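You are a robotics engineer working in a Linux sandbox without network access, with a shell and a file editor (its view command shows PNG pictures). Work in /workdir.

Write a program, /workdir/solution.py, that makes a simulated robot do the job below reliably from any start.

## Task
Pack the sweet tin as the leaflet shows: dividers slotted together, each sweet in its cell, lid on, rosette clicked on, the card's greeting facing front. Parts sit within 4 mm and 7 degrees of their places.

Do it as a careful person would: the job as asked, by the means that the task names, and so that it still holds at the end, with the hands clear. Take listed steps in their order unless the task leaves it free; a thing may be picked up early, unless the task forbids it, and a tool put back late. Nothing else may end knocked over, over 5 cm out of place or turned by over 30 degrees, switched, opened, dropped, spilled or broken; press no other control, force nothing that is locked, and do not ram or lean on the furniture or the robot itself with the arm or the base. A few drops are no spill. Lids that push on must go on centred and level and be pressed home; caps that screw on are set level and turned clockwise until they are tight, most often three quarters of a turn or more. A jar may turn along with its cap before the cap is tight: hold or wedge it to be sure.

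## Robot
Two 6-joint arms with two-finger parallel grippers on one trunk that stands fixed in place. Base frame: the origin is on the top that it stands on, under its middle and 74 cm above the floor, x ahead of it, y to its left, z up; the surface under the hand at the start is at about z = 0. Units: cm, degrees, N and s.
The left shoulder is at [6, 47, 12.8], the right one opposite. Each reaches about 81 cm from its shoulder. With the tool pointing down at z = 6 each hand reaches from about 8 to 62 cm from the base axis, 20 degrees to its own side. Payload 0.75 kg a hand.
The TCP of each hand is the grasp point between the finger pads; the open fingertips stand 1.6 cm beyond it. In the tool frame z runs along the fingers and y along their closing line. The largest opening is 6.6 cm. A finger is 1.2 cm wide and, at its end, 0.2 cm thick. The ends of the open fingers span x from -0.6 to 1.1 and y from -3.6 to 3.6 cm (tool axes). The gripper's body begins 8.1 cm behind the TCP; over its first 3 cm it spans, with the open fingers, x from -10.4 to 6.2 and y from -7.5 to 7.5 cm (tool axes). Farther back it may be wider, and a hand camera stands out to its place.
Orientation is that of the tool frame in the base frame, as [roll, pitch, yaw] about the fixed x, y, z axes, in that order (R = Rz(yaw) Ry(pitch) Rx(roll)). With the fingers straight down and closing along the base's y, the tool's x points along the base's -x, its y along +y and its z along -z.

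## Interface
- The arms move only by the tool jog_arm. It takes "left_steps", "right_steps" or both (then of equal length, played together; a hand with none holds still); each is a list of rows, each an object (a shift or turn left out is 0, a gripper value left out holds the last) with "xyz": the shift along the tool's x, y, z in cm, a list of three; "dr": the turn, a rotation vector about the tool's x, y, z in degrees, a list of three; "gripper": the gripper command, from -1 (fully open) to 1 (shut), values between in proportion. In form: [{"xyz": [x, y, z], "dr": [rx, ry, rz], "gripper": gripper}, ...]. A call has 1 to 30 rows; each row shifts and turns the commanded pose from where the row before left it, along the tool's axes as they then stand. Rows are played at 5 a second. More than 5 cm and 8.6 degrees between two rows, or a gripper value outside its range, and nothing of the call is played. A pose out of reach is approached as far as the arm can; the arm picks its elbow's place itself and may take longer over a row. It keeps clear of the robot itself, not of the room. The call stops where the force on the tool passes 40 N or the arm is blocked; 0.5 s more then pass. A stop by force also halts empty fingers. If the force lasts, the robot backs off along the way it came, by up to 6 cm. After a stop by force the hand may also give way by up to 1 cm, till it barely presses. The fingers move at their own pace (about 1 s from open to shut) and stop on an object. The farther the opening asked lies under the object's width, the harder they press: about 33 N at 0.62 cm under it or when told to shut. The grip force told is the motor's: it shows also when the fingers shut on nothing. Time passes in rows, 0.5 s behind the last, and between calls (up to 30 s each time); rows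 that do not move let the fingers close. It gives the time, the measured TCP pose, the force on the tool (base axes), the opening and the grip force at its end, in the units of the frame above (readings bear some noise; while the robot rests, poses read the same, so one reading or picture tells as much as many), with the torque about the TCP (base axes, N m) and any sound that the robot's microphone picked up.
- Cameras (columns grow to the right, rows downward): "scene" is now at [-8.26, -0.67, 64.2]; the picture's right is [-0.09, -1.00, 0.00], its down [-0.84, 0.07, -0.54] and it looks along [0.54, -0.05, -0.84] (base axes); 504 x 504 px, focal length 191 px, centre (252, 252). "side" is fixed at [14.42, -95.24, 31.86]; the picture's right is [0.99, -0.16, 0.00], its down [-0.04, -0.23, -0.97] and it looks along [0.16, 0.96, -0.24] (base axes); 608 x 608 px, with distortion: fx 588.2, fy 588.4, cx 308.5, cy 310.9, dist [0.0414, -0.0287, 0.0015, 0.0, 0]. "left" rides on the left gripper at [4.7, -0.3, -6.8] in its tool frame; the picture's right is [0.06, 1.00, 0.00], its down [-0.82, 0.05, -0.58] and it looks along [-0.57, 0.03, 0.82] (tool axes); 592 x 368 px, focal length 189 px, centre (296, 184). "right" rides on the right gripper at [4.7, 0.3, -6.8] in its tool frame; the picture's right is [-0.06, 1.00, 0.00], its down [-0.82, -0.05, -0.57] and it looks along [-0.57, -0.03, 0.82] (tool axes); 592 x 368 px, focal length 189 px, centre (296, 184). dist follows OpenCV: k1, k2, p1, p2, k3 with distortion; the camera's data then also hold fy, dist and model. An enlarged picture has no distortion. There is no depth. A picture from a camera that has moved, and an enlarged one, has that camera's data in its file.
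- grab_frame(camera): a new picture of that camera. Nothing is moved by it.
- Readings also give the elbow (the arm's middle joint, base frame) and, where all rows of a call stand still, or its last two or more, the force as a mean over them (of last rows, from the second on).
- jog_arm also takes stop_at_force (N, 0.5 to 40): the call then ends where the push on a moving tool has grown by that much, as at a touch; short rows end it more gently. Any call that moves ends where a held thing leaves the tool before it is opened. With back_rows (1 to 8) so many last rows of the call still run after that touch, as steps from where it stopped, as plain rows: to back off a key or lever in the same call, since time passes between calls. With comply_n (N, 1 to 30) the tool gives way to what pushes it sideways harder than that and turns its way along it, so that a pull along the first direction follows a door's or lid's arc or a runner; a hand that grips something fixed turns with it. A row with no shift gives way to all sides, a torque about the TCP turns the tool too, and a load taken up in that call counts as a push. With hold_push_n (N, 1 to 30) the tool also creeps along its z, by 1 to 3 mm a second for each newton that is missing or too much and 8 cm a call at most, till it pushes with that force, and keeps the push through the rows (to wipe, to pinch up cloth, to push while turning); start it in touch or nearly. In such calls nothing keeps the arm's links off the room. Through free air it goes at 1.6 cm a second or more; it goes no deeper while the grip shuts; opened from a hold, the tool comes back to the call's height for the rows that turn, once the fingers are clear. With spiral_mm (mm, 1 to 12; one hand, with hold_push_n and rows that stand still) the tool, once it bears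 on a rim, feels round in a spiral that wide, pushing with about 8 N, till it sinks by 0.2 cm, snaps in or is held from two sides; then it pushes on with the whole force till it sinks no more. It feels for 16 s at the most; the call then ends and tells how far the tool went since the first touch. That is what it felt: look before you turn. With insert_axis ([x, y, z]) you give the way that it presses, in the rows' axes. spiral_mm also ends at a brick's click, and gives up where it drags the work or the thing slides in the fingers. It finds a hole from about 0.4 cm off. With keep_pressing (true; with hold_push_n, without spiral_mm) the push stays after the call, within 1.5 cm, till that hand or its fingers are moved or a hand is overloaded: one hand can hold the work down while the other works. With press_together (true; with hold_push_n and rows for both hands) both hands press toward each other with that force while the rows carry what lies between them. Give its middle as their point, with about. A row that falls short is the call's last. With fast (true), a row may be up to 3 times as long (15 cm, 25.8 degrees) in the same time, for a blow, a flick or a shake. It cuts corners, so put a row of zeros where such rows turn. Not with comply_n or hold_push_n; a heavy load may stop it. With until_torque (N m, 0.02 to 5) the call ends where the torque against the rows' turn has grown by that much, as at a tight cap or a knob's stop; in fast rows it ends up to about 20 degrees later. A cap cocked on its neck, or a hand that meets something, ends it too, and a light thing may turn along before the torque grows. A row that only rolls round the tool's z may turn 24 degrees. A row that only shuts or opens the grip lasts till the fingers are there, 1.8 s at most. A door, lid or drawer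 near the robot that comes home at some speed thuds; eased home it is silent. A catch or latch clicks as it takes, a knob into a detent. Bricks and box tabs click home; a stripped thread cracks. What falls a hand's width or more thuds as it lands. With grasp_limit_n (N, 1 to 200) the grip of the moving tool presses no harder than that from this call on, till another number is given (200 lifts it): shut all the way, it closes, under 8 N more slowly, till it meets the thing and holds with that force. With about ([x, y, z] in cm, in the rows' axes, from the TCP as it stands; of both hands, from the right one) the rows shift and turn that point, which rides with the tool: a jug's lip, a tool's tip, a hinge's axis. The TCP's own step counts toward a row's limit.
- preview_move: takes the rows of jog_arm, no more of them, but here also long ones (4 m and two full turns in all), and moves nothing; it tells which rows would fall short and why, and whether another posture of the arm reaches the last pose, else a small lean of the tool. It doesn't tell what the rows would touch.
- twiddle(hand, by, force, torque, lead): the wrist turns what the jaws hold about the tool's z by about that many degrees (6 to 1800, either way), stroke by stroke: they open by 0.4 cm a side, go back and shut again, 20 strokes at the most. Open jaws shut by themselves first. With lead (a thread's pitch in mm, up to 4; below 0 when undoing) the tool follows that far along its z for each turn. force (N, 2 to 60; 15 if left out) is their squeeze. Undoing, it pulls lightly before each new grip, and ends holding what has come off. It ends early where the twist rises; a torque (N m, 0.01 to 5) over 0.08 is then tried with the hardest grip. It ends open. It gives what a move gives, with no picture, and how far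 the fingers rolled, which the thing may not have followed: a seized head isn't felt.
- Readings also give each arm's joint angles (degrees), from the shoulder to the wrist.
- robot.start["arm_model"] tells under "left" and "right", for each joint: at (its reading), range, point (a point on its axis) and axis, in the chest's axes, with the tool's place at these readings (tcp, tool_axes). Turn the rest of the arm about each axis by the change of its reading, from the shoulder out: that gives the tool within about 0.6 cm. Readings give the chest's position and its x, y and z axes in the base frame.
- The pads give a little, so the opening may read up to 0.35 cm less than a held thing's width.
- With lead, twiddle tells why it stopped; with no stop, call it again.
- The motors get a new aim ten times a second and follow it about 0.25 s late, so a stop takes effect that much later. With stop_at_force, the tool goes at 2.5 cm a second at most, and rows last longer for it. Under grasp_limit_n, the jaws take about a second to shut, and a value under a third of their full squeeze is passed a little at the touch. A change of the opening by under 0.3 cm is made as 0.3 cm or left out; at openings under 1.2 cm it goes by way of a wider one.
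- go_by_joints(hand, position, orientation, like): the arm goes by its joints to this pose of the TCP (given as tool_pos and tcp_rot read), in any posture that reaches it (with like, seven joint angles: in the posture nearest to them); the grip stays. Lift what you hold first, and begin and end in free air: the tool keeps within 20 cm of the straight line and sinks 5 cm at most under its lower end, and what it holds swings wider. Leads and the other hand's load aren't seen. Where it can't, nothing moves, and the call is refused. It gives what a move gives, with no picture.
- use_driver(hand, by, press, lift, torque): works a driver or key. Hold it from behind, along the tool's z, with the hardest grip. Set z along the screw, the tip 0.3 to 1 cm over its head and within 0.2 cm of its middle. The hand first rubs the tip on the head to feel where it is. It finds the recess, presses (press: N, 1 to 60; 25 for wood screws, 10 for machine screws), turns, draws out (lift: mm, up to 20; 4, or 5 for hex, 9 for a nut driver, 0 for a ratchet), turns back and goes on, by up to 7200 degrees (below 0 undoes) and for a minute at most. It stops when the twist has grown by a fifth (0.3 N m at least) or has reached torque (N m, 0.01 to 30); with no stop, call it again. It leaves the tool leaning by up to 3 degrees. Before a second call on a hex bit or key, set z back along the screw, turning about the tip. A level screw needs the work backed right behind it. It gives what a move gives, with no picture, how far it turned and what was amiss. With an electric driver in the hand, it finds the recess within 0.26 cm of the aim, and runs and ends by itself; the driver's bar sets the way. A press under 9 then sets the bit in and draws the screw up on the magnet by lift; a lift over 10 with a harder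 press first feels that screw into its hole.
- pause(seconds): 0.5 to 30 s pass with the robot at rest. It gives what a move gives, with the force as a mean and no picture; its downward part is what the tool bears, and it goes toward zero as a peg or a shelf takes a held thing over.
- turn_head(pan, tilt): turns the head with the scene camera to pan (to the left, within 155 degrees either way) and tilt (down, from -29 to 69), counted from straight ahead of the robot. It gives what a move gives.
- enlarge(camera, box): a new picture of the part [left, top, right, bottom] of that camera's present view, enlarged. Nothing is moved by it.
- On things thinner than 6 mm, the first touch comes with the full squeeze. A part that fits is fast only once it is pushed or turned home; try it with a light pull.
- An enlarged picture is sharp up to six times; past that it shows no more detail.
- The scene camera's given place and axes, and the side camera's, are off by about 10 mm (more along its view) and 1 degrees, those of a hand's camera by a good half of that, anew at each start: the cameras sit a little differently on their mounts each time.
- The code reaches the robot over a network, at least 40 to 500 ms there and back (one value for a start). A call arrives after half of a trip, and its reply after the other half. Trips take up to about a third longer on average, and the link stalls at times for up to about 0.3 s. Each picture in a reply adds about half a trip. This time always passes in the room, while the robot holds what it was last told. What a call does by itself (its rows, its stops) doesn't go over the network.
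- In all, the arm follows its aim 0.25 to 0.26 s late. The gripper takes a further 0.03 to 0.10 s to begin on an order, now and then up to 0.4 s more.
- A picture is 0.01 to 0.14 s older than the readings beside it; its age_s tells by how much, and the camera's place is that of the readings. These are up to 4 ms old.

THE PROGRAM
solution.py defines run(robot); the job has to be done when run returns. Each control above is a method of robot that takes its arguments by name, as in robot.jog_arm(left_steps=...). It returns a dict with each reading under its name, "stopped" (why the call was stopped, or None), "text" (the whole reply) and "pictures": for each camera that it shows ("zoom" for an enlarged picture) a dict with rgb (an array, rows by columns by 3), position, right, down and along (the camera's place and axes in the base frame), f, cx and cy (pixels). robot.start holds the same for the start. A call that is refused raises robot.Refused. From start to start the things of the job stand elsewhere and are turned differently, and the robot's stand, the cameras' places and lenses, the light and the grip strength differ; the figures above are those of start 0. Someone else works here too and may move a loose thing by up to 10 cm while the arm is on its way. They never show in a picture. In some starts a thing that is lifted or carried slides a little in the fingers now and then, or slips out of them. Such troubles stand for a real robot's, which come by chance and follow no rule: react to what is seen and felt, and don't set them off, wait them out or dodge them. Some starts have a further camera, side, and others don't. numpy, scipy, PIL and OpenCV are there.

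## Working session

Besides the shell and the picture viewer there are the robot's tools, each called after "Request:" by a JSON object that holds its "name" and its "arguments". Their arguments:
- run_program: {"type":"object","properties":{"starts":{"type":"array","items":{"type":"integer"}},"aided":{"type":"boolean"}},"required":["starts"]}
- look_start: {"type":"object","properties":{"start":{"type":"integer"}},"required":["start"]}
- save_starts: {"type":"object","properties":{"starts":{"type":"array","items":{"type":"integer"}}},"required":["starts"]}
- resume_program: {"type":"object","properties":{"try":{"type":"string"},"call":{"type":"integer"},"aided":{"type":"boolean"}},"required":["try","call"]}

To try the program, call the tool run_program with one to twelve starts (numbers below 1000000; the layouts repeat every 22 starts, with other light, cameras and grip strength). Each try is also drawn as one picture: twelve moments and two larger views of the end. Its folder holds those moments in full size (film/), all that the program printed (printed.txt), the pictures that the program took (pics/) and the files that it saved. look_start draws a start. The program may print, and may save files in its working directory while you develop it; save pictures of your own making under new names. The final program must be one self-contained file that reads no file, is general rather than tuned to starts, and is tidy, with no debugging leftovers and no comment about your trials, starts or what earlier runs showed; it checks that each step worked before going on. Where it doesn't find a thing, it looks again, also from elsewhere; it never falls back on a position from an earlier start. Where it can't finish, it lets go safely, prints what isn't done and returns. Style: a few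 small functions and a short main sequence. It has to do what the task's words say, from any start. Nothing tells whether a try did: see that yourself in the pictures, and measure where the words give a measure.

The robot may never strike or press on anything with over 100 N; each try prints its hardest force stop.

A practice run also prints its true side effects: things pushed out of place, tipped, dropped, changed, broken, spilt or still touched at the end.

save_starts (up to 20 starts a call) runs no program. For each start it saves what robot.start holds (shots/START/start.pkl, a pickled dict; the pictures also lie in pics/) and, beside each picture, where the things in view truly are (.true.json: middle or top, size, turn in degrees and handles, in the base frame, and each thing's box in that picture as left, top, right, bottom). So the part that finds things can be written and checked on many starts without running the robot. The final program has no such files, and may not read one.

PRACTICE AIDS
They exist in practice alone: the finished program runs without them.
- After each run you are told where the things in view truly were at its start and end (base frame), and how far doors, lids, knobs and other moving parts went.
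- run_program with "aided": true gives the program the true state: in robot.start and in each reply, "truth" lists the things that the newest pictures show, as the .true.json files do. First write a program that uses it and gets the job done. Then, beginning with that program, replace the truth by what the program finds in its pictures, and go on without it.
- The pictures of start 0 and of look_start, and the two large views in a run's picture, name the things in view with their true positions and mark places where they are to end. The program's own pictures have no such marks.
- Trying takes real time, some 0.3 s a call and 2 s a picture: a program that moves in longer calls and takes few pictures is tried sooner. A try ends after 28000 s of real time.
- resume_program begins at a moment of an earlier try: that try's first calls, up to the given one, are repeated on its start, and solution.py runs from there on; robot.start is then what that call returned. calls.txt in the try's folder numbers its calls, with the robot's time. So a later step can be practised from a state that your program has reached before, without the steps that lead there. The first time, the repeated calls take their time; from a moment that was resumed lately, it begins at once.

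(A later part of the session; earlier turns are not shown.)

```bash
cd /workdir; wc src/*.py; cat solution.py; cat dev/exp.py; cat build.py
```

```text
   61   232  1739 src/a_geometry.py
  218  1282 10636 src/b_arm.py
  220  1378 11110 src/c_vision.py
  272  1598 11502 src/d_things.py
   84   496  4269 src/e_cameras.py
  267  1553 12500 src/f_bench.py
  190  1065  8540 src/g_job.py
 1312  7604 60296 total
import sys; sys.path.insert(0,'/workdir/dev')
from base import Rec
import exp
def run(robot):
    robot=Rec(robot)
    try: exp.main(robot)
    finally: robot.save()
from dbg import *
def main(robot):
    trace(); checkpoints(robot)
    sol.run(robot)
    print('\n'*400)
import glob,sys
src=''.join(open(f).read() for f in sorted(glob.glob('/workdir/src/*.py')))
open('/workdir/dev/sol.py','w').write(src)
```

```bash
cd /workdir; cat src/a_geometry.py src/b_arm.py src/c_vision.py
```

```text
from contextlib import suppress

import cv2
import numpy as np
from scipy.spatial.transform import Rotation

inv, norm = np.linalg.inv, np.linalg.norm


class Trouble(Exception):
    """A step did not work out."""


# ---------------------------------------------------------------- geometry (cm, degrees)

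def pose(x=0., y=0., z=0., rx=0., ry=0., rz=0.):
    T = np.eye(4)
    T[:3, :3] = cv2.Rodrigues(np.radians([rx, ry, rz]).astype(float))[0]
    T[:3, 3] = x, y, z
    return T


def twist(T):
    return np.r_[T[:3, 3], Rotation.from_matrix(T[:3, :3]).as_rotvec(degrees=True)]


def frame(position, axes):
    return pose(*position, *Rotation.from_matrix(axes).as_rotvec(degrees=True))


def heading(T):
    return np.degrees(np.arctan2(T[1, 0], T[0, 0]))


def wrap(angle, period=360):
    return (angle + period / 2) % period - period / 2


def apply(T, points):
    return np.asarray(points, float) @ T[:3, :3].T + T[:3, 3]


def raised(T, height):
    return pose(z=height) @ T


def hand(x, y, z, yaw=0., tilt=0.):
    """Fingers down, camera looking toward yaw; a tilt swings the fingers to the camera's side."""
    return pose(x, y, z, rz=yaw) @ pose(ry=180 + tilt)


def least_squares(residual, x, spread, scale, weights=1.):
    """Robust Gauss-Newton with a prior of that spread about zero; gives x and its information."""
    x = np.array(x, float)
    for _ in range(3):
        r = residual(x)
        J = np.stack([(residual(x + 1e-3 * e) - r) / 1e-3 for e in np.eye(len(x))], 1)
        weight = weights / (1 + (r / scale) ** 2) ** 2
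        information = J.T @ (J * weight[:, None])
        x -= np.linalg.solve(information + np.diag(1 / spread ** 2), J.T @ (r * weight) + x / spread ** 2)
    return x, information


# ---------------------------------------------------------------- arms

JOINTS = [0, 1, 3, 4, 5, 6]
MOUNTS = {'left': pose(4.71, -0.28, -6.85, -28.088, -26.431, 83.65),
          'right': pose(4.71, 0.28, -6.85, -26.87, -28.525, 90.236)}
FULL_OPENING = 6.6


def row(step):
    return {'xyz': step[:3].tolist(), 'dr': step[3:].tolist()}


class Arm:
    """One arm: kinematics with learnt joint offsets, and moves that make up for joint friction."""

    def __init__(self, robot, side):
        self.robot, self.side, self.reply = robot, side, robot.start
        model, chest = robot.start['arm_model'][side], np.array(robot.start['chest position'])
        self.zero = np.array(model['at'])[JOINTS]
        self.limits = np.array(model['range'])[JOINTS]
        self.pivots = np.array(model['point'])[JOINTS] + chest
        self.axes = np.array(model['axis'])[JOINTS]
        self.axes /= norm(self.axes, axis=1)[:, None]
        self.tool_at_zero = frame(model['tcp'] + chest, np.transpose(model['tool_axes']))
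        self.shoulder, self.sign = self.pivots[1], np.sign(self.pivots[1, 1])
        self.base, self.offsets, self.mount = np.eye(4), np.zeros(6), MOUNTS[side]
        self.lag_trim, self.camera = np.zeros((3, 6)), Camera(robot, self)
        self.q, self.command, self.load = self.zero, None, None
        self.take(robot.start)
        self.camera_bias = (robot.start['pictures'][side]['position']
                            - (self.forward(self.q)[0] @ self.mount)[:3, 3])

    def forward(self, q):
        """Tool pose and Jacobian for joint angles q."""
        T, axes, pivots = np.eye(4), [], []
        for axis, pivot, turn in zip(self.axes, self.pivots, q - self.zero):
            axes.append(T[:3, :3] @ axis)
            pivots.append(apply(T, pivot))
            link = pose(0, 0, 0, *axis * turn)
            link[:3, 3] = pivot - link[:3, :3] @ pivot
            T = T @ link
        T = T @ self.tool_at_zero
        return T, np.vstack([np.radians(np.cross(axes, T[:3, 3] - pivots)).T, np.transpose(axes)])

    def inverse(self, T, q):
        """Joint angles near q for the tool pose T; None where there are none."""
        for _ in range(25):
            now, J = self.forward(q)
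            error = np.r_[T[:3, 3] - now[:3, 3], twist(T @ inv(now))[3:]]
            if abs(error).max() < 2e-3:
                return q
            step = np.linalg.solve(J.T @ J + 1e-5 * np.eye(6), J.T @ error)
            q = q + step * min(1, 20 / abs(step).max())
        return None

    def true_pose(self, q):
        return self.base @ self.forward(q + self.offsets)[0]

    @property
    def tool(self):
        return self.true_pose(self.q)

    def joints_for(self, T):
        """Joint readings that put the tool at T, with the elbow up; None if out of reach."""
        T = inv(self.base) @ T
        wrist = apply(T, [0, 0, -20]) - self.shoulder
        if norm(wrist) > 59.8:
            return None
        bearing = np.degrees(np.arctan2(wrist[1], wrist[0]))
        roll = wrap(heading(T @ pose(rz=90)) - 90 - bearing)
        sense = np.sign(self.axes[0, 2])
        q = self.inverse(T, np.array([sense * bearing, 15, 70, 0, 95, -sense * roll]))
        if q is None:
            return None
        q = q - self.offsets
        q[5] = wrap(q[5])
        return q if (q > self.limits[:, 0] + 3).all() and (q < self.limits[:, 1] - 3).all() else None

    def effort(self, T):
        """How awkward the pose T is for this arm: about 0 at ease, 100 and more out of reach."""
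        stretch = norm(apply(inv(self.base) @ T, [0, 0, -20]) - self.shoulder)
        out = T[:2, 3] - self.shoulder[:2]
        turn = abs(wrap(heading(T @ pose(rz=90)) - 90 - np.degrees(np.arctan2(out[1], out[0]))))
        return (100 * (stretch > 59.5 or turn > 165) + 0.5 * max(0, stretch - 56) + turn / 360
                + turn / 30 * (norm(out) < 19))

    def reaches(self, *poses):
        """Whether the hand, open as it is, can pass through these poses without meeting the robot itself."""
        goals = [self.joints_for(T) for T in poses]
        if any(q is None for q in goals):
            return False
        self.anchor()
        path = self.route(goals[0], 12) + goals[1:]
        commands = [self.command] + [self.forward(q + self.lag(q, np.zeros(6, int)))[0] for q in path]
        rows = [row(twist(inv(A) @ B)) for A, B in zip(commands, commands[1:])]
        return 'fall short' not in self.robot.preview_move(**{self.side + '_steps': rows})['text']

    def lag(self, q, ways):
        """How far the command has to lead each joint that moves in its way (-1, 0 or 1)."""
        reach = norm(self.forward(q)[0][:2, 3] - self.shoulder[:2])
        sag = np.array([0, -0.35 - 0.021 * reach, -0.4, 0, 0, 0])
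        friction = np.array([0.13, 0.5 + 0.011 * reach, 0.45, 0.2, 0.22, 0.2])
        trim = np.where(ways == 0, self.lag_trim[[1, -1]].mean(0), self.lag_trim[ways, range(6)])
        return sag + ways * friction + trim

    def take(self, reply):
        """Keeps the readings of a reply."""
        self.reply = reply
        read = frame(reply[self.side + '_tool_pos'],
                     Rotation.from_euler('xyz', reply[self.side + '_tcp_rot'], degrees=True).as_matrix())
        coarse = np.array(reply[self.side + '_joint angles'])[JOINTS]
        fine = self.inverse(read, coarse)
        self.q = coarse if fine is None else fine
        self.opening = reply[self.side + '_grip_width']

    def jog(self, rows, **options):
        self.take(self.robot.jog_arm(**{self.side + '_steps': rows}, **options))
        stopped = self.reply['stopped']
        if stopped or 'out of reach' in self.reply['text']:
            self.command = None
            if stopped and 'left the tool' in stopped:
                self.load = None
            raise Trouble('the %s arm fell short: %s' % (self.side, stopped or 'out of reach'))

    def anchor(self):
        """Where the commanded pose is not known, commands the one at which the hand rests."""
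        if self.command is not None:
            return
        T = self.forward(self.q + self.lag(self.q, np.zeros(6, int)))[0]
        angles = Rotation.from_matrix(T[:3, :3]).as_euler('xyz', degrees=True)
        self.take(self.robot.go_by_joints(hand=self.side, position=T[:3, 3].tolist(), orientation=angles.tolist(),
                                          like=list(self.reply[self.side + '_joint angles'])))
        self.command = T

    def play(self, path):
        """Runs through these joint angles and leaves no joint pulling; gives each joint's last way."""
        self.anchor()
        ways, mark, commands = np.zeros(6, int), self.q, []
        for q in path:
            moved = abs(q - mark) > 0.025
            ways, mark = np.where(moved, np.sign(q - mark), ways).astype(int), np.where(moved, q, mark)
            commands.append(self.forward(q + self.lag(q, ways))[0])
        commands += commands[-1:] * 3 + [self.forward(path[-1] + self.lag(path[-1], 0 * ways))[0]]
        rows = []
        for T in commands:
            step = twist(inv(self.command) @ T)
            parts = int(max(norm(step[:3]) / 4.9, norm(step[3:]) / 8.4)) + 1
            for k in range(parts, 0, -1):
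                part = twist(inv(self.command) @ T) / k
                rows.append(row(part))
                self.command = self.command @ pose(*part)
        for first in range(0, len(rows), 30):
            self.jog(rows[first:first + 30])
        return ways

    def route(self, goal, pace):
        """Joint angles along a sweep round the shoulder to goal, at most pace cm a row."""
        ends = [self.true_pose(q)[:3, 3] - self.shoulder for q in (self.q, goal)]
        polar = np.array([[norm(p[:2]), np.arctan2(p[1], p[0]), p[2]] for p in ends])
        rows = int(1.3 * max(norm(ends[1] - ends[0]) / pace, abs(goal - self.q)[3:].max() / 2 / pace)) + 1
        path = []
        for t in np.arange(1, rows) / rows:
            t -= 0.3 * np.sin(2 * np.pi * t) / (2 * np.pi)
            q = self.q + t * (goal - self.q)
            radius, bearing, height = polar[0] + t * (polar[1] - polar[0])
            T = self.true_pose(q)
            T[:3, 3] = self.shoulder + [radius * np.cos(bearing), radius * np.sin(bearing), height]
            exact = self.inverse(inv(self.base) @ T, q + self.offsets)
            path.append(q if exact is None else exact - self.offsets)
        return path + [goal]

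    def move(self, T, pace=4., within=None, tries=5):
        """Goes to T; with within (cm), in free air, corrects until it is that near."""
        goal = self.joints_for(T)
        if goal is None:
            raise Trouble('the %s hand cannot reach %s' % (self.side, T[:3, 3].round(1)))
        ways = self.play(self.route(goal, pace))
        for _ in range(tries if within else 0):
            self.lag_trim[ways, range(6)] += np.clip(0.5 * (goal - self.q), -0.2, 0.2)
            miss = twist(inv(T) @ self.tool)
            if max(norm(miss[:3]), norm(miss[3:]) / 5) < within:
                break
            ways = self.play([goal])
        if norm((self.tool - T)[:3, 3]) > 1.5:
            self.command = None
            raise Trouble('something is in the way of the %s hand' % self.side)

    def rise(self, height, pace=1.):
        """Goes straight up, also where the commanded pose is not known."""
        if self.command is None:
            rows = int(height / pace) + 1
            self.jog([row(np.r_[self.tool[2, :3] * (height + 0.5) / rows, 0, 0, 0])] * rows)
        else:
            self.move(raised(self.tool, height), pace)

    def press(self, force, **options):
        """Pushes straight down with that force."""
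        self.command = None
        self.take(self.robot.jog_arm(**{self.side + '_steps': [{}] * 15}, hold_push_n=force, **options))

    def travel(self, T, height):
        """Goes to T with the TCP at least that high on the way, and gently if it holds something."""
        if self.tool[2, 3] < height - 0.5 and norm((self.tool - T)[:2, 3]) > 2:
            self.rise(height - self.tool[2, 3], 2.)
        self.move(T, 4. if self.load is None else 2.)

    def park(self):
        T = hand(28, 36 * self.sign, 22 if self.load is None else 12, -20 * self.sign)
        if norm((self.tool - T)[:3, 3]) > 4:
            self.travel(T, 8)

    def grip(self, opening, force=200):
        """Sets the opening (0 shuts on whatever is between the fingers) and gives what it reads."""
        if opening == 0 or abs(opening - self.opening) > 0.15:
            self.jog([{'gripper': float(1 - 2 * opening / FULL_OPENING)}, {}], grasp_limit_n=force)
        return self.opening


# ---------------------------------------------------------------- seeing

class View:
    """A picture, the place of its camera, and the first row in which the robot may hide things."""

    def __init__(self, picture, place, gains=1.):
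        self.rgb, self.f, self.place = (picture['rgb'] * gains).astype(np.float32), picture['f'], place
        self.centre = np.array([picture['cx'], picture['cy']]) - 0.5
        self.size, self.robot_row = np.array(self.rgb.shape[1::-1]), 0

    def project(self, points):
        """Pixels of points given in the camera's frame."""
        return self.centre + self.f * points[..., :2] / np.maximum(points[..., 2:], 0.3)

    def pixels(self, points):
        return self.project(apply(inv(self.place), points))

    def colours(self, pixels):
        pixels = pixels.astype(np.float32)
        return cv2.remap(self.rgb, pixels[..., 0], pixels[..., 1], cv2.INTER_LINEAR)


def read_place(picture):
    return frame(picture['position'], np.transpose([picture['right'], picture['down'], picture['along']]))


def box(xs, ys, zs):
    return np.array([[x, y, z] for x in xs for y in ys for z in zs], float)


def rings(*radii_and_heights):
    turn = np.linspace(0, 2 * np.pi, 28, endpoint=False)
    return np.vstack([np.c_[r * np.cos(turn), r * np.sin(turn), 0 * turn + z] for r, z in radii_and_heights])


def bodies(things):
    """The convex bodies, in the room, of things at their poses."""
    return [apply(T, part) for thing, T in things for part in thing.parts(np.zeros(3))]


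def in_front(points, near=0.8):
    """The corners of a convex body, cut off just before the lens."""
    ahead = points[:, 2] > near
    a, b = points[ahead][:, None], points[~ahead][None]
    cuts = a + (b - a) * (near - a[..., 2:]) / (b[..., 2:] - a[..., 2:])
    return np.vstack([points[ahead], cuts.reshape(-1, 3)])


def outline(view, parts, T, covers=()):
    """Points (in the thing's frame) along the silhouette of convex parts at T, their outward normals,
    and the number of the straight edge of each. What lies over covers (convex bodies) is left out."""
    to_camera = inv(view.place) @ T
    bodies = [apply(to_camera, p) for p in parts] + [apply(inv(view.place), c) for c in covers]
    hulls, points, normals, edges = [], [np.zeros((0, 3))], [np.zeros((0, 2))], [np.zeros(0, int)]
    for k, corners in enumerate(map(in_front, bodies)):
        if len(corners) < 3:
            continue
        corners = corners[cv2.convexHull(view.project(corners).astype(np.float32), returnPoints=False)[:, 0]]
        start = view.project(corners)
        side = np.roll(start, -1, 0) - start
        length = norm(side, axis=1) + 1e-9
        normal = side[:, ::-1] * [1, -1] / length[:, None]
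        hulls.append((k, normal, (start * normal).sum(1)))
        if k < len(parts):
            run = np.r_[0, np.cumsum(length)]
            at = np.arange(1.5, run[-1], 3)
            e = np.searchsorted(run, at) - 1
            a, b, t = corners[e], np.roll(corners, -1, 0)[e], ((at - run[e]) / length[e])[:, None]
            wa, wb = (1 - t) / a[:, 2:], t / b[:, 2:]
            points.append((a * wa + b * wb) / (wa + wb))
            normals.append(normal[e])
            edges.append(1000 * k + e)
    points, normals, edges = np.vstack(points), np.vstack(normals), np.concatenate(edges)
    pixels = view.project(points)
    free = ((pixels > 4) & (pixels < view.size - 5)).all(1)
    for k, normal, level in hulls:
        free[free] = (edges[free] // 1000 == k) | (((pixels + normals)[free] @ normal.T - level).max(1) > 1)
    return apply(inv(to_camera), points[free]), normals[free], edges[free]


def robot_black(rgb):
    return (rgb.max(-1) < 58) & (np.ptp(rgb, axis=-1) < 11)


def find_edges(view, pixels, normals, thing, reach):
    """How far along each normal the thing ends (NaN if not within reach), and if the robot hides it."""
    steps = np.arange(-reach - 3.5, reach + 3.6, 0.5)
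    rgb = view.colours(pixels[:, None] + normals[:, None] * steps[:, None])
    fall, rows = thing.ends(rgb[:, :-6], rgb[:, 6:]), np.arange(len(pixels))
    merit = np.minimum(fall, 0.6 * fall.max(1, keepdims=True)) * (1.5 - abs(steps[3:-3]) / (reach + 2))
    at = np.argmax(merit + 0.05 * fall, 1) + 3
    for _ in range(2):
        at = np.clip(at, 4, len(steps) - 5)
        window = rgb[rows[:, None], at[:, None] + np.arange(-4, 5)]
        contrast = window[:, :1] - window[:, -1:]
        share = ((window - window[:, -1:]) * contrast).sum(2) / ((contrast ** 2).sum(2) + 1e-6)
        offset = steps[at] - 2.25 + 0.5 * np.clip(share, 0, 1).sum(1)
        at = np.round(2 * (offset - steps[0])).astype(int)
    found, hidden = fall.max(1) > 0, np.zeros(len(pixels), bool)
    if not isinstance(thing, Fingers):
        hidden = np.where(found, robot_black(window[:, -1]), robot_black(rgb[:, len(steps) // 2]))
        hidden &= pixels[:, 1] + found * offset * normals[:, 1] > view.robot_row
    return np.where(found & ~hidden, offset, np.nan), hidden


class Trace:
    """A thing's silhouette at T in one picture, and where edges are found up to slack cm from it.

    The points of a long straight edge err alike, so they share the weight of a few; weights have one
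    column for the edges that tell the thing's x and one for its y."""

    def __init__(self, view, thing, T, covers, slack):
        eye = (inv(T) @ view.place)[:3, 3]
        points, normals, edges = outline(view, thing.parts(eye), T, covers)
        used = thing.shows(points, eye)
        points, normals, edges = points[used], normals[used], edges[used]
        reach = np.clip(round(max(slack, thing.roughness) * view.f / norm(eye)), 2, 80)
        pixels, offset, hidden = view.pixels(apply(T, points)), np.zeros(0), np.zeros(0, bool)
        if used.any():
            offset, hidden = find_edges(view, pixels, normals, thing, reach)
        moves = [abs(((view.pixels(apply(T, points + step)) - pixels) * normals).sum(1)) for step in np.eye(3)[:2] / 10]
        weights = np.eye(2)[np.argmax(moves, 0)] / np.hypot(1, np.bincount(edges, ~hidden)[edges] / 10)[:, None]
        found = np.isfinite(offset)
        self.view, self.scale, self.seen, self.weight = view, reach / 2, (~hidden).sum(), weights[~hidden].sum(0)
        self.points, self.normals, self.weights = points[found], normals[found], weights[found]
        self.levels = ((pixels * normals).sum(1) + offset)[found]

    def misses(self, T):
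        return ((self.view.pixels(apply(T, self.points)) * self.normals).sum(1) - self.levels) / self.scale


class Fit:
    """The pose near guess at which a thing's silhouette lies best on the pictures.

    spread is the doubt about the guess (cm and degrees, in the thing's frame), slack how far (cm)
    edges are looked for at first; quality is the share of the silhouette in sight that was found,
    and weakest that share for the worse of the x and y directions."""

    def __init__(self, views, thing, guess, spread, slack=1., covers=(), pivot=(0, 0, 0)):
        x, spread, members = np.zeros(6), np.maximum(spread, 1e-3) * 3., (thing, *thing.fittings)
        self.pose, self.quality, self.weakest, self.seen, self.doubt = guess, 0., 0., 0, spread

        def moved(x):
            return guess @ pose(*pivot) @ pose(*x) @ inv(pose(*pivot))

        def misses(x):
            T = moved(x)
            return np.concatenate([trace.misses(T) for trace in traces])

        for share in (1, 1, 0.7, 0.4, 0.2, 0.1, 0, 0):
            traces = []
            for member in members:
                rest = [*covers, *bodies((other, self.pose) for other in members if other is not member)]
                traces += [Trace(view, member, self.pose, rest, share * slack) for view in views]
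            weights, self.seen = np.concatenate([t.weights for t in traces]), sum(t.seen for t in traces)
            if len(weights) < 8:
                return
            x, information = least_squares(misses, x, spread, 1., weights.sum(1))
            self.pose = moved(x)
        self.traces = traces  #D
        found, in_sight = weights[abs(misses(x)) < 1.3].sum(0), sum(t.weight for t in traces)
        self.quality, self.weakest = found.sum() / in_sight.sum() / thing.plainness, min(found / (in_sight + 2))
        self.doubt = np.sqrt(np.diag(inv(information + np.diag(1 / spread ** 2))))


def label_share(views, thing, T):
    """How much of the thing's label shows its ink with the thing at T; NaN if no view faces it."""
    shares = []
    for view in views:
        eye = (inv(T) @ view.place)[:3, 3] - thing.label.mean(0)
        rgb = view.colours(view.pixels(apply(T, thing.label)[None]))[0]
        if eye @ thing.label_side > 0.2 * norm(eye) and robot_black(rgb).mean() < 0.3:
            shares.append(np.mean(thing.ink(rgb) > 0))
    return np.mean(shares) if shares else np.nan


def right_way_round(views, thing, T):
    """T or T turned half round, whichever has the label on the side where the pictures show it."""
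    if thing.label is None:
        return T
    ways = [T, T @ pose(rz=180)]
    return ways[np.argmax(np.nan_to_num([label_share(views, thing, way) for way in ways], nan=0.04))]


def colour_map(views, colour, middle, half, height, cell):
    """Seen from above, at that height: 1 where that colour shows, -1 where another does, else 0."""
    xs, ys = (np.arange(m - h, m + h, cell) for m, h in zip(middle, half))
    points = np.stack([*np.meshgrid(xs, ys), np.full((len(ys), len(xs)), height)], -1)
    marks = np.zeros(points.shape[:2], np.float32)
    for view in views:
        rgb = view.colours(view.pixels(points))
        shown = ~robot_black(rgb)
        marks[shown] = np.sign(colour(rgb))[shown]
    return points, marks


def search(views, thing, middle, half, avoid=(), cell=0.2, most=8):
    """Poses in a region, the likeliest first, at which the thing's colour fills its footprint."""
    margin = thing.extent[0] / 2 + 2
    points, marks = colour_map(views, thing.colour, middle, np.add(half, margin), thing.map_height, cell)
    for T, extent in avoid:
        marks[(abs(apply(inv(T), points)[..., :2]) < np.divide(extent, 2)).all(-1)] = -1
    span = np.arange(-int(margin / cell), int(margin / cell) + 1) * cell
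    grid = np.stack([*np.meshgrid(span, span), np.zeros((len(span), len(span)))], -1)
    yaws = np.arange(0, 180, 3) if thing.extent[0] != thing.extent[1] else [0]
    scores = []
    for yaw in yaws:
        inside, around = thing.footprint(apply(pose(rz=-yaw), grid))
        kernel = (inside / inside.sum() - around / around.sum()) / 2
        scores.append(cv2.filter2D(marks, -1, kernel.astype(np.float32), borderType=cv2.BORDER_CONSTANT))
    best, turn = np.max(scores, 0), np.argmax(scores, 0)
    best[(abs(points[..., :2] - middle) > half).any(-1)] = 0
    found = []
    while len(found) < most and best.max() > 0.25:
        at = np.unravel_index(best.argmax(), best.shape)
        found.append(pose(*points[at][:2], thing.rest_height, rz=yaws[turn[at]]))
        best[(abs(apply(inv(found[-1]), points)[..., :2]) < np.maximum(np.divide(thing.extent, 2), 2)).all(-1)] = 0
    return found
```

```bash
cd /workdir; cat src/d_things.py src/e_cameras.py
```

```text
# ---------------------------------------------------------------- the things of the job

TRAY = 0.4


def blend(rgb, *mixes, margin=2):
    """A score that is above zero for a colour where all these mixes of red, green and blue are."""
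    return ((rgb @ np.transpose(mixes).astype(np.float32)).min(-1) - margin) / (rgb.sum(-1) + 30)


def pinch(x, z, yaw=0., tilt=0., roll=0.):
    """The tool's pose when the ends of its pads pinch at that place on a thing."""
    return pose(x, 0, z, rz=yaw) @ pose(rx=roll) @ hand(0, 0, 0, 0, tilt) @ pose(x=-0.41, z=-1.1)


class Thing:
    """Colour and shape of a thing, in a frame at the middle of its underside with x along it."""
    rest_height, oblong, squeeze, details, blends_in, roughness = 0., True, 200, (), True, 0.05
    label, label_side, lookout, push, spiral, drop, plainness = None, (0, -1, 0), None, 0, 0, 0., 1.
    fittings, hitches = (), ()

    def shows(self, points, eye):
        """Which points of the silhouette can be told by colour."""
        return np.ones(len(points), bool)

    def ends(self, inner, outer):
        """How plainly the thing ends between these colours, taken in steps outward across its edge."""
        inner, outer = self.colour(inner), self.colour(outer)
        return np.where((inner > 0) & (outer < 0), inner - outer, 0)

    def footprint(self, points):
        """Where, seen from above, the thing's colour is to be and where not."""
        return abs(self.beyond(points) + 0.15) < 0.3, abs(abs(self.beyond(points)) - 1.6) < 0.4

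    def beyond(self, points):
        """How far points lie outside the thing's outline, seen from above."""
        return (abs(points[..., :2]) - np.divide(self.extent, 2)).max(-1)

    def distance(self, points):
        return np.maximum(self.beyond(points), points[..., 2] - self.height)


class Fingers(Thing):
    def __init__(self, opening):
        self.opening = opening

    @staticmethod
    def colour(rgb):
        return np.minimum(62 - rgb.max(-1), 3 * (15 - np.ptp(rgb, axis=-1))) / (rgb.max(-1) + 40)

    def parts(self, eye):
        blade = np.array([[1.517, 1.639, -1.6], [0.901, 0.18, 1.6], [0.901, 0, 1.61], [-0.082, 0, 1.59],
                          [-1.545, 0.4, -2.4]]) + [0, self.opening / 2, 0]
        return [blade, blade * [1, -1, 1]]

    def shows(self, points, eye):
        return points[:, 2] > -1.5

    def corners(self):
        """Points along the edges of both fingers, from their ends up."""
        return np.vstack([box([-0.08 - 0.33 * up, 0.9 + 0.19 * up],
                              np.outer([-1, 1], self.opening / 2 + np.array([0, 0.18 + 0.46 * up])).ravel(), [1.6 - up])
                          for up in np.arange(0, 4, 0.15)])


class Tin(Thing):
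    name, extent, height, floor, wall, map_height = 'tin', (22.6, 17.1), 4.57, 0.6, 0.29, 4.4
    width, opening = wall, 2.
    label = box(np.arange(-4, 4, 0.1), [-extent[1] / 2], np.arange(1.2, 3.8, 0.1))

    def __init__(self, *fittings):
        self.fittings = fittings

    @staticmethod
    def colour(rgb):
        return blend(rgb, (1, -1.1, 0), (1, 0, -1.4))

    @staticmethod
    def ink(rgb):
        return blend(rgb, (0, 0.75, -1), (1, -1, 0))

    def parts(self, eye):
        (x, y), walls = np.divide(self.extent, 2), []
        for s in (-1, 1):
            walls += [box([s * x, s * (x - self.wall)], [-y, y], [self.floor * (s * eye[0] < x), self.height]),
                      box([-x, x], [s * y, s * (y - self.wall)], [self.floor * (s * eye[1] < y), self.height])]
        return walls

    def shows(self, points, eye):
        across = (abs(points[:, :2]) - np.divide(self.extent, 2)).argmax(1)
        steep = abs(eye - points)[range(len(points)), across] > 0.33 * norm(eye - points, axis=1)
        return (points[:, 2] > self.height - 0.3) | (points[:, 2] > 0.1) & steep

    def distance(self, points):
        return np.maximum(super().distance(points), -self.wall - self.beyond(points))


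class GlazedTin(Tin):
    """The tin as it shows through the lid's window."""
    name = 'tin under the lid'

    @staticmethod
    def colour(rgb):
        return blend(rgb, (1, -0.97, 0), (0, -0.78, 1))

    def shows(self, points, eye):
        return (points[:, 2] > self.height - 0.3) & (self.beyond(points) > -0.1)


class Divider(Thing):
    height, rest_height, map_height = 2.4, TRAY, 2.
    width, opening, release = 0.2, 1.8, 1.1
    turns, play, heights = (0, 180), (0.3, 0.03, 0.02, 0.1, 0.3, 0.2), (4.4, 3.)
    hitches = [(0, 0, 1.2), (0, 0, 2.3), (0, 0, 1.1, 0, 6), (0, 0, 1.1, 0, -6), (0, 0, 2, 0, 11), (0, 0, 2, 0, -11)]
    lookout, rest, tolerance = hand(0, -1.6, 7.5, 90, -15), (0.1, 0.02, 0.5, 0, 1.5, 0.1), 0.12

    def __init__(self, name, length):
        self.name, self.extent = name, (length, 0.2)
        self.details = [box([s * length / 2 - 2, s * length / 2 + 2], [-1, 1], [0, 3.5]) for s in (-1, 1)]
        self.grasps = [pinch(4.2 - length / 2, 1.9, 0, tilt) for tilt in (0, 10, 20, -10)]

    @staticmethod
    def colour(rgb):
        return blend(rgb, (0, 0.76, -1), (1, -0.92, 0), (-1, 1.85, -1))

    def parts(self, eye):
        x = self.extent[0] / 2
        return [np.vstack([box([-x, x], [-0.1, 0.1], [0.2, 2.2]), box([0.2 - x, x - 0.2], [-0.1, 0.1], [0, 2.4])])]

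    def footprint(self, points):
        beyond, beside = abs(points[..., 0]) - self.extent[0] / 2, abs(points[..., 1])
        return ((beyond < 0) & (beside < 0.25),
                (beyond < 0) & (abs(beside - 1.75) < 0.15) | (abs(beyond - 1.4) < 0.6) & (beside < 1.5))


class Grid(Thing):
    """The dividers that stand in the tin, known by their top edges."""
    colour = staticmethod(Divider.colour)

    def __init__(self, dividers):
        self.bodies = bodies(dividers)

    def parts(self, eye):
        return self.bodies

    def shows(self, points, eye):
        return points[:, 2] > Tin.floor + Divider.height - 0.05


class Lid(Thing):
    name, rest_height, map_height = 'lid', TRAY, 1.7
    turns, label, label_side = (0,), box(np.arange(-1.5, 1.6, 0.1), [6., 6.2, 6.4], [1.7, 2.]), (0, 0, 1)
    extent, rim, bar, plate, knob, height, slot = (23.45, 17.95), 1.33, 0.33, 1.2, 3., 3.8, 6.2
    width, opening, release, push, seat = 2.2, 4., 1.5, 24, 3.6
    play, heights, tolerance = (0.1, 0.1, 0.1, 1, 1, 1), (3., 1.5), 0.1
    grasps, rest = [pinch(0, 2, yaw) for yaw in range(0, 360, 45)], (0.2, 0.2, 0.4, 1.5, 1.5, 0.5)

    @staticmethod
    def colour(rgb):
        glint = (rgb[..., :2].min(-1) - 220) / 300
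        return np.maximum(blend(rgb, (0.36, 0.34, -1), (-1, 1.7, 0)), glint)

    @staticmethod
    def ink(rgb):
        return blend(rgb, (0.3, 0.3, -1))

    def shows(self, points, eye):
        return abs(self.beyond(points) + 0.7) > 0.6

    def parts(self, eye):
        (x, y), bars = np.divide(self.extent, 2), []
        for s in (-1, 1):
            bars += [box([s * x, s * (x - self.bar)], [-y, y], [self.rim * (s * eye[0] < x), self.rim]),
                     box([-x, x], [s * y, s * (y - self.bar)], [self.rim * (s * eye[1] < y), self.rim])]
        return bars + [rings((1.1, self.plate), (1.1, self.knob - 0.1), (1., self.knob)),
                       rings((0.3, self.knob), (0.3, self.height - 0.1), (0.2, self.height)),
                       box([-1.8, 1.8], [self.slot - 0.45, self.slot + 0.45], [self.plate, 2.4])]


class ClosedTin(Lid):
    """The tin with its lid on, known by that lid."""
    name, rest_height, map_height = 'closed tin', 0., Lid.seat + Lid.rim

    def parts(self, eye):
        return [part + [0, 0, self.seat] for part in super().parts(eye)]


class Round(Thing):
    """A thing turned about its upright axis, given by pairs of radius and height."""
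    oblong, turns, rest_height = False, range(0, 360, 15), TRAY

    def __init__(self, name, profile, mixes):
        self.name, self.profile, self.mixes = name, np.array(profile), mixes
        self.extent, self.height = (2 * self.profile[:, 0].max(),) * 2, self.profile[-1, 1]
        self.map_height = 0.8 * self.height + TRAY

    def colour(self, rgb):
        return blend(rgb, *self.mixes)

    def parts(self, eye):
        return [rings(*self.profile)]

    def beyond(self, points):
        return norm(points[..., :2], axis=-1) - self.extent[0] / 2

    def footprint(self, points):
        return self.beyond(points) < -0.2, abs(self.beyond(points) - 1.1) < 0.4


class Sweet(Round):
    play, heights, tolerance, drop = (0.2, 0.03, 0.2, 0, 0, 0), (4.4, 1.), 0.15, 0.1
    width, opening, release, squeeze, blends_in = 3.5, 5., 0.6, 3, False
    grasps = [pinch(0, 2.6, 0, tilt) for tilt in (0, 10, 20, -10)]
    rest = (0.4, 0.4, 0.1, 0, 0, 0)
    details = [box([-2.4, 2.4], [-2.4, 2.4], [1.5, 3])]

    def shows(self, points, eye):
        return points[:, 2] > 1.65

    def ends(self, inner, outer):
        step = norm(inner - outer, axis=-1) / (norm(inner, axis=-1) + 30)
        sharp = (self.colour(inner) > 0) & (step > np.where(self.colour(outer) < 0, 0.1, 0.3))
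        return step * sharp * (np.arange(sharp.shape[1]) < sharp.argmax(1)[:, None] + 7)


class Rosette(Round):
    play, heights, tolerance, drop = (0.1, 0.03, 0.1, 0, 0, 0), (2.5, 1.2), 0.1, 0.7
    width, opening, release, push, spiral, blends_in = 3.2, 4.8, 1.2, 25, 4, False
    grasps = [pinch(0, 0.9, 0, tilt) for tilt in (0, 10, 20)]
    rest, roughness = (0.2, 0.2, 0.3, 0, 0, 0), 0.18
    details = [box([-2.4, 2.4], [-2.4, 2.4], [0, 2])]


class Card(Thing):
    name, extent, height, rest_height, map_height = 'card', (7., 0.2), 4.5, TRAY, 2.6
    width, opening, release, turns, plainness = 0.2, 1.4, 1.6, (0,), 0.8
    play, heights, tolerance = (0.2, 0.03, 0.05, 0.2, 0.3, 0.4), (3., 1.6), 0.1
    grasps = [pose(rz=turn) @ pinch(x, 3.6, 0, tilt, roll) for turn in (0, 180)
              for x, tilt in ((-1, 0), (2.5, 25)) for roll in (0, 5, -5, 10, -10)]
    lookout, rest, hitches = hand(0, -0.5, 7.5, 90, -15), (0.4, 0.05, 0.2, 0.3, 1, 0.5), [(0, 0, 1.2)]
    details = [box([-4.7, 4.7], [-1, 1], [0, 5])]
    label = box(np.arange(-3, 3, 0.1), [-0.1], np.arange(0.3, 3.8, 0.1))

    @staticmethod
    def colour(rgb):
        glint = (rgb.min(-1) - 220) / 300
        return np.maximum(blend(rgb, (1, -0.905, 0), (0.1, -0.78, 1), (0.05, 0.86, -1), margin=0), glint)

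    @staticmethod
    def ink(rgb):
        return blend(rgb, (1, -1.3, 0))

    def parts(self, eye):
        return [box(*np.outer(self.extent, [-0.5, 0.5]), [0, self.height])]

    def footprint(self, points):
        beyond, beside = abs(points[..., 0]) - self.extent[0] / 2, abs(points[..., 1])
        return (beyond < 0) & (beside < 0.5), abs(np.maximum(beyond, beside) - 2.2) < 0.4


BALL = [(1.75 * np.cos(a), 1.85 + 1.6 * np.sin(a)) for a in np.radians(np.arange(-20, 90, 15))]
DRUM = [(1.68, 1.2), (1.68, 2.9), (1.57, 3.12), (1.32, 3.22)]
SWEETS = {'R': Sweet('carrot barfi', DRUM, [(1, -1.95, 0), (0, 0.85, -1)]),
          'Y': Sweet('besan laddoo', BALL, [(1, -0.77, -1), (-1, 1.7, 0), (0, 0.62, -1)]),
          'G': Sweet('pista peda', DRUM, [(-1, 0.98, 0), (0, 0.68, -1)]),
          'W': Sweet('coconut laddoo', BALL, [(1, -0.91, 0), (0, 1.1, -1), (-0.75, 0, 1)])}
ROSETTE = Rosette('rosette', [(1.62, 0), (1.62, 1.05), (1.52, 1.35), (0.4, 1.85)], [(1, -1.15, 0), (0, 0.7, -1)])
TIN, GLAZED_TIN, CLOSED_TIN, LID, CARD = Tin(), GlazedTin(), ClosedTin(), Lid(), Card()
LONG, SHORT = Divider('long divider', 21.8), Divider('short divider', 16.3)
FREE, ON_TABLE = (2, 2, 2, 5, 5, 5), (2, 2, 0, 0, 0, 5)


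# ---------------------------------------------------------------- cameras and their calibration

class Camera:
    """The head's camera or, with arm, that hand's."""

    def __init__(self, robot, arm=None):
        self.robot, self.arm, self.name = robot, arm, arm.side if arm else 'scene'
        self.levelling, self.gains, self.wide = np.eye(4), np.ones(3), None

    def view(self, picture):
        place, arm = read_place(picture), self.arm
        if arm is None:
            return View(picture, self.levelling @ place, self.gains)
        q = arm.inverse(pose(*-arm.camera_bias) @ place @ inv(MOUNTS[arm.side]), arm.q)
        arm.q = arm.q if q is None else q
        view = View(picture, arm.tool @ arm.mount, self.gains)
        view.robot_row = view.pixels(apply(arm.tool, box([1.2], [-3.5, 3.5], [1.7])))[:, 1].min()
        return view

    def look(self):
        self.wide = self.view(self.robot.grab_frame(camera=self.name)['pictures'][self.name])
        return self.wide

    def balance(self, view, tin):
        """Sets the colour gains by the cream floor of the empty tin."""
        floor = apply(tin, box(np.arange(-8, 8, 0.5), np.arange(-5, 5, 0.5), [TIN.floor]))
        rgb = view.colours(view.pixels(floor[None]))[0] / self.gains
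        rgb = rgb[(rgb.min(1) > 90) & (rgb.max(1) < 248)]
        if len(rgb) > 30:
            self.gains = np.array([1.01, 1, 0.895]) / np.median(rgb / rgb[:, 1:2], 0)

    def zoom(self, points):
        """An enlarged picture that takes in these points, as they lay in the last wide one."""
        pixels, size = self.wide.pixels(points), self.wide.size
        low, high = np.clip(pixels.min(0), 0, size), np.clip(pixels.max(0), 0, size)
        span = np.round(size * np.clip(((high - low) / size).max(), 1 / 6, 0.9))
        corner = np.clip(np.round((low + high - span) / 2), 0, size - span)
        reply = self.robot.enlarge(camera=self.name, box=np.r_[corner, corner + span].astype(int).tolist())
        return self.view(reply['pictures']['zoom'])

    def study(self, thing, T):
        """A wide picture, and enlarged ones of the thing's fine parts."""
        return [self.look()] + [self.zoom(apply(T, detail)) for detail in thing.details]

    def zoom_on(self, thing, T, margin=2.):
        corners = np.vstack(thing.parts(np.zeros(3)))
        return self.zoom(apply(T, box(*np.c_[corners.min(0) - margin, corners.max(0) + margin])))


def best_fit(views, thing, guess, spread, slack=1., covers=(), pivot=(0, 0, 0), enough=0.85, also=()):
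    """A fit from the guess or, if that is not good enough, the best from poses round it as well."""
    shifts, fits = 0.5 * slack * np.eye(3)[np.array(spread[:3]) > 0.12], []
    for shift in [np.zeros(3), *shifts, *-shifts, *also]:
        fits.append(Fit(views, thing, guess @ pose(*shift), spread, slack, covers, pivot))
        if fits[-1].quality > enough and fits[-1].seen > 40:
            break
    return max(fits, key=lambda fit: fit.quality * min(fit.seen, 40) + (fit is fits[0]))


def on_table(T):
    return pose(T[0, 3], T[1, 3], rz=heading(T))


def fit_mount(arm, view):
    """How the camera sits on the hand, going by the outline of the fingers; None if that is not clear."""
    fit = best_fit([view], Fingers(arm.opening), view.place @ inv(MOUNTS[arm.side]), (0.5, 0.5, 0.5, 0.12, 0.12, 0.12), 1.1)
    return twist(inv(fit.pose) @ view.place @ inv(MOUNTS[arm.side])) if fit.quality > 0.85 else None


def fit_joint_offsets(arm, mount, tin, sightings):
    """Sets the arm's base and joint offsets so that it sees the tin where it is, from every posture."""

    def misses(x):
        arm.base = pose(*arm.shoulder) @ pose(x[0], x[1], x[2], rz=x[3]) @ pose(*-arm.shoulder)
        arm.offsets, arm.mount = np.r_[0, x[4:9]], pose(*x[9:]) @ pose(*mount) @ MOUNTS[arm.side]
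        return np.concatenate([twist(inv(tin) @ arm.true_pose(q) @ arm.mount @ seen) / np.hypot(doubt, floor)
                               for q, seen, doubt in sightings])

    floor = np.array([0.05, 0.05, 0.05, 0.15, 0.15, 0.15])
    spread = np.array([1.5, 1.5, 0.15, 2, 1.5, 1.5, 3, 2, 2, 0.04, 0.04, 0.04, 0.15, 0.15, 0.15])
    x = least_squares(misses, np.zeros(15), spread, 1e3)[0]
    return misses(least_squares(misses, x, spread, 4.)[0])
```

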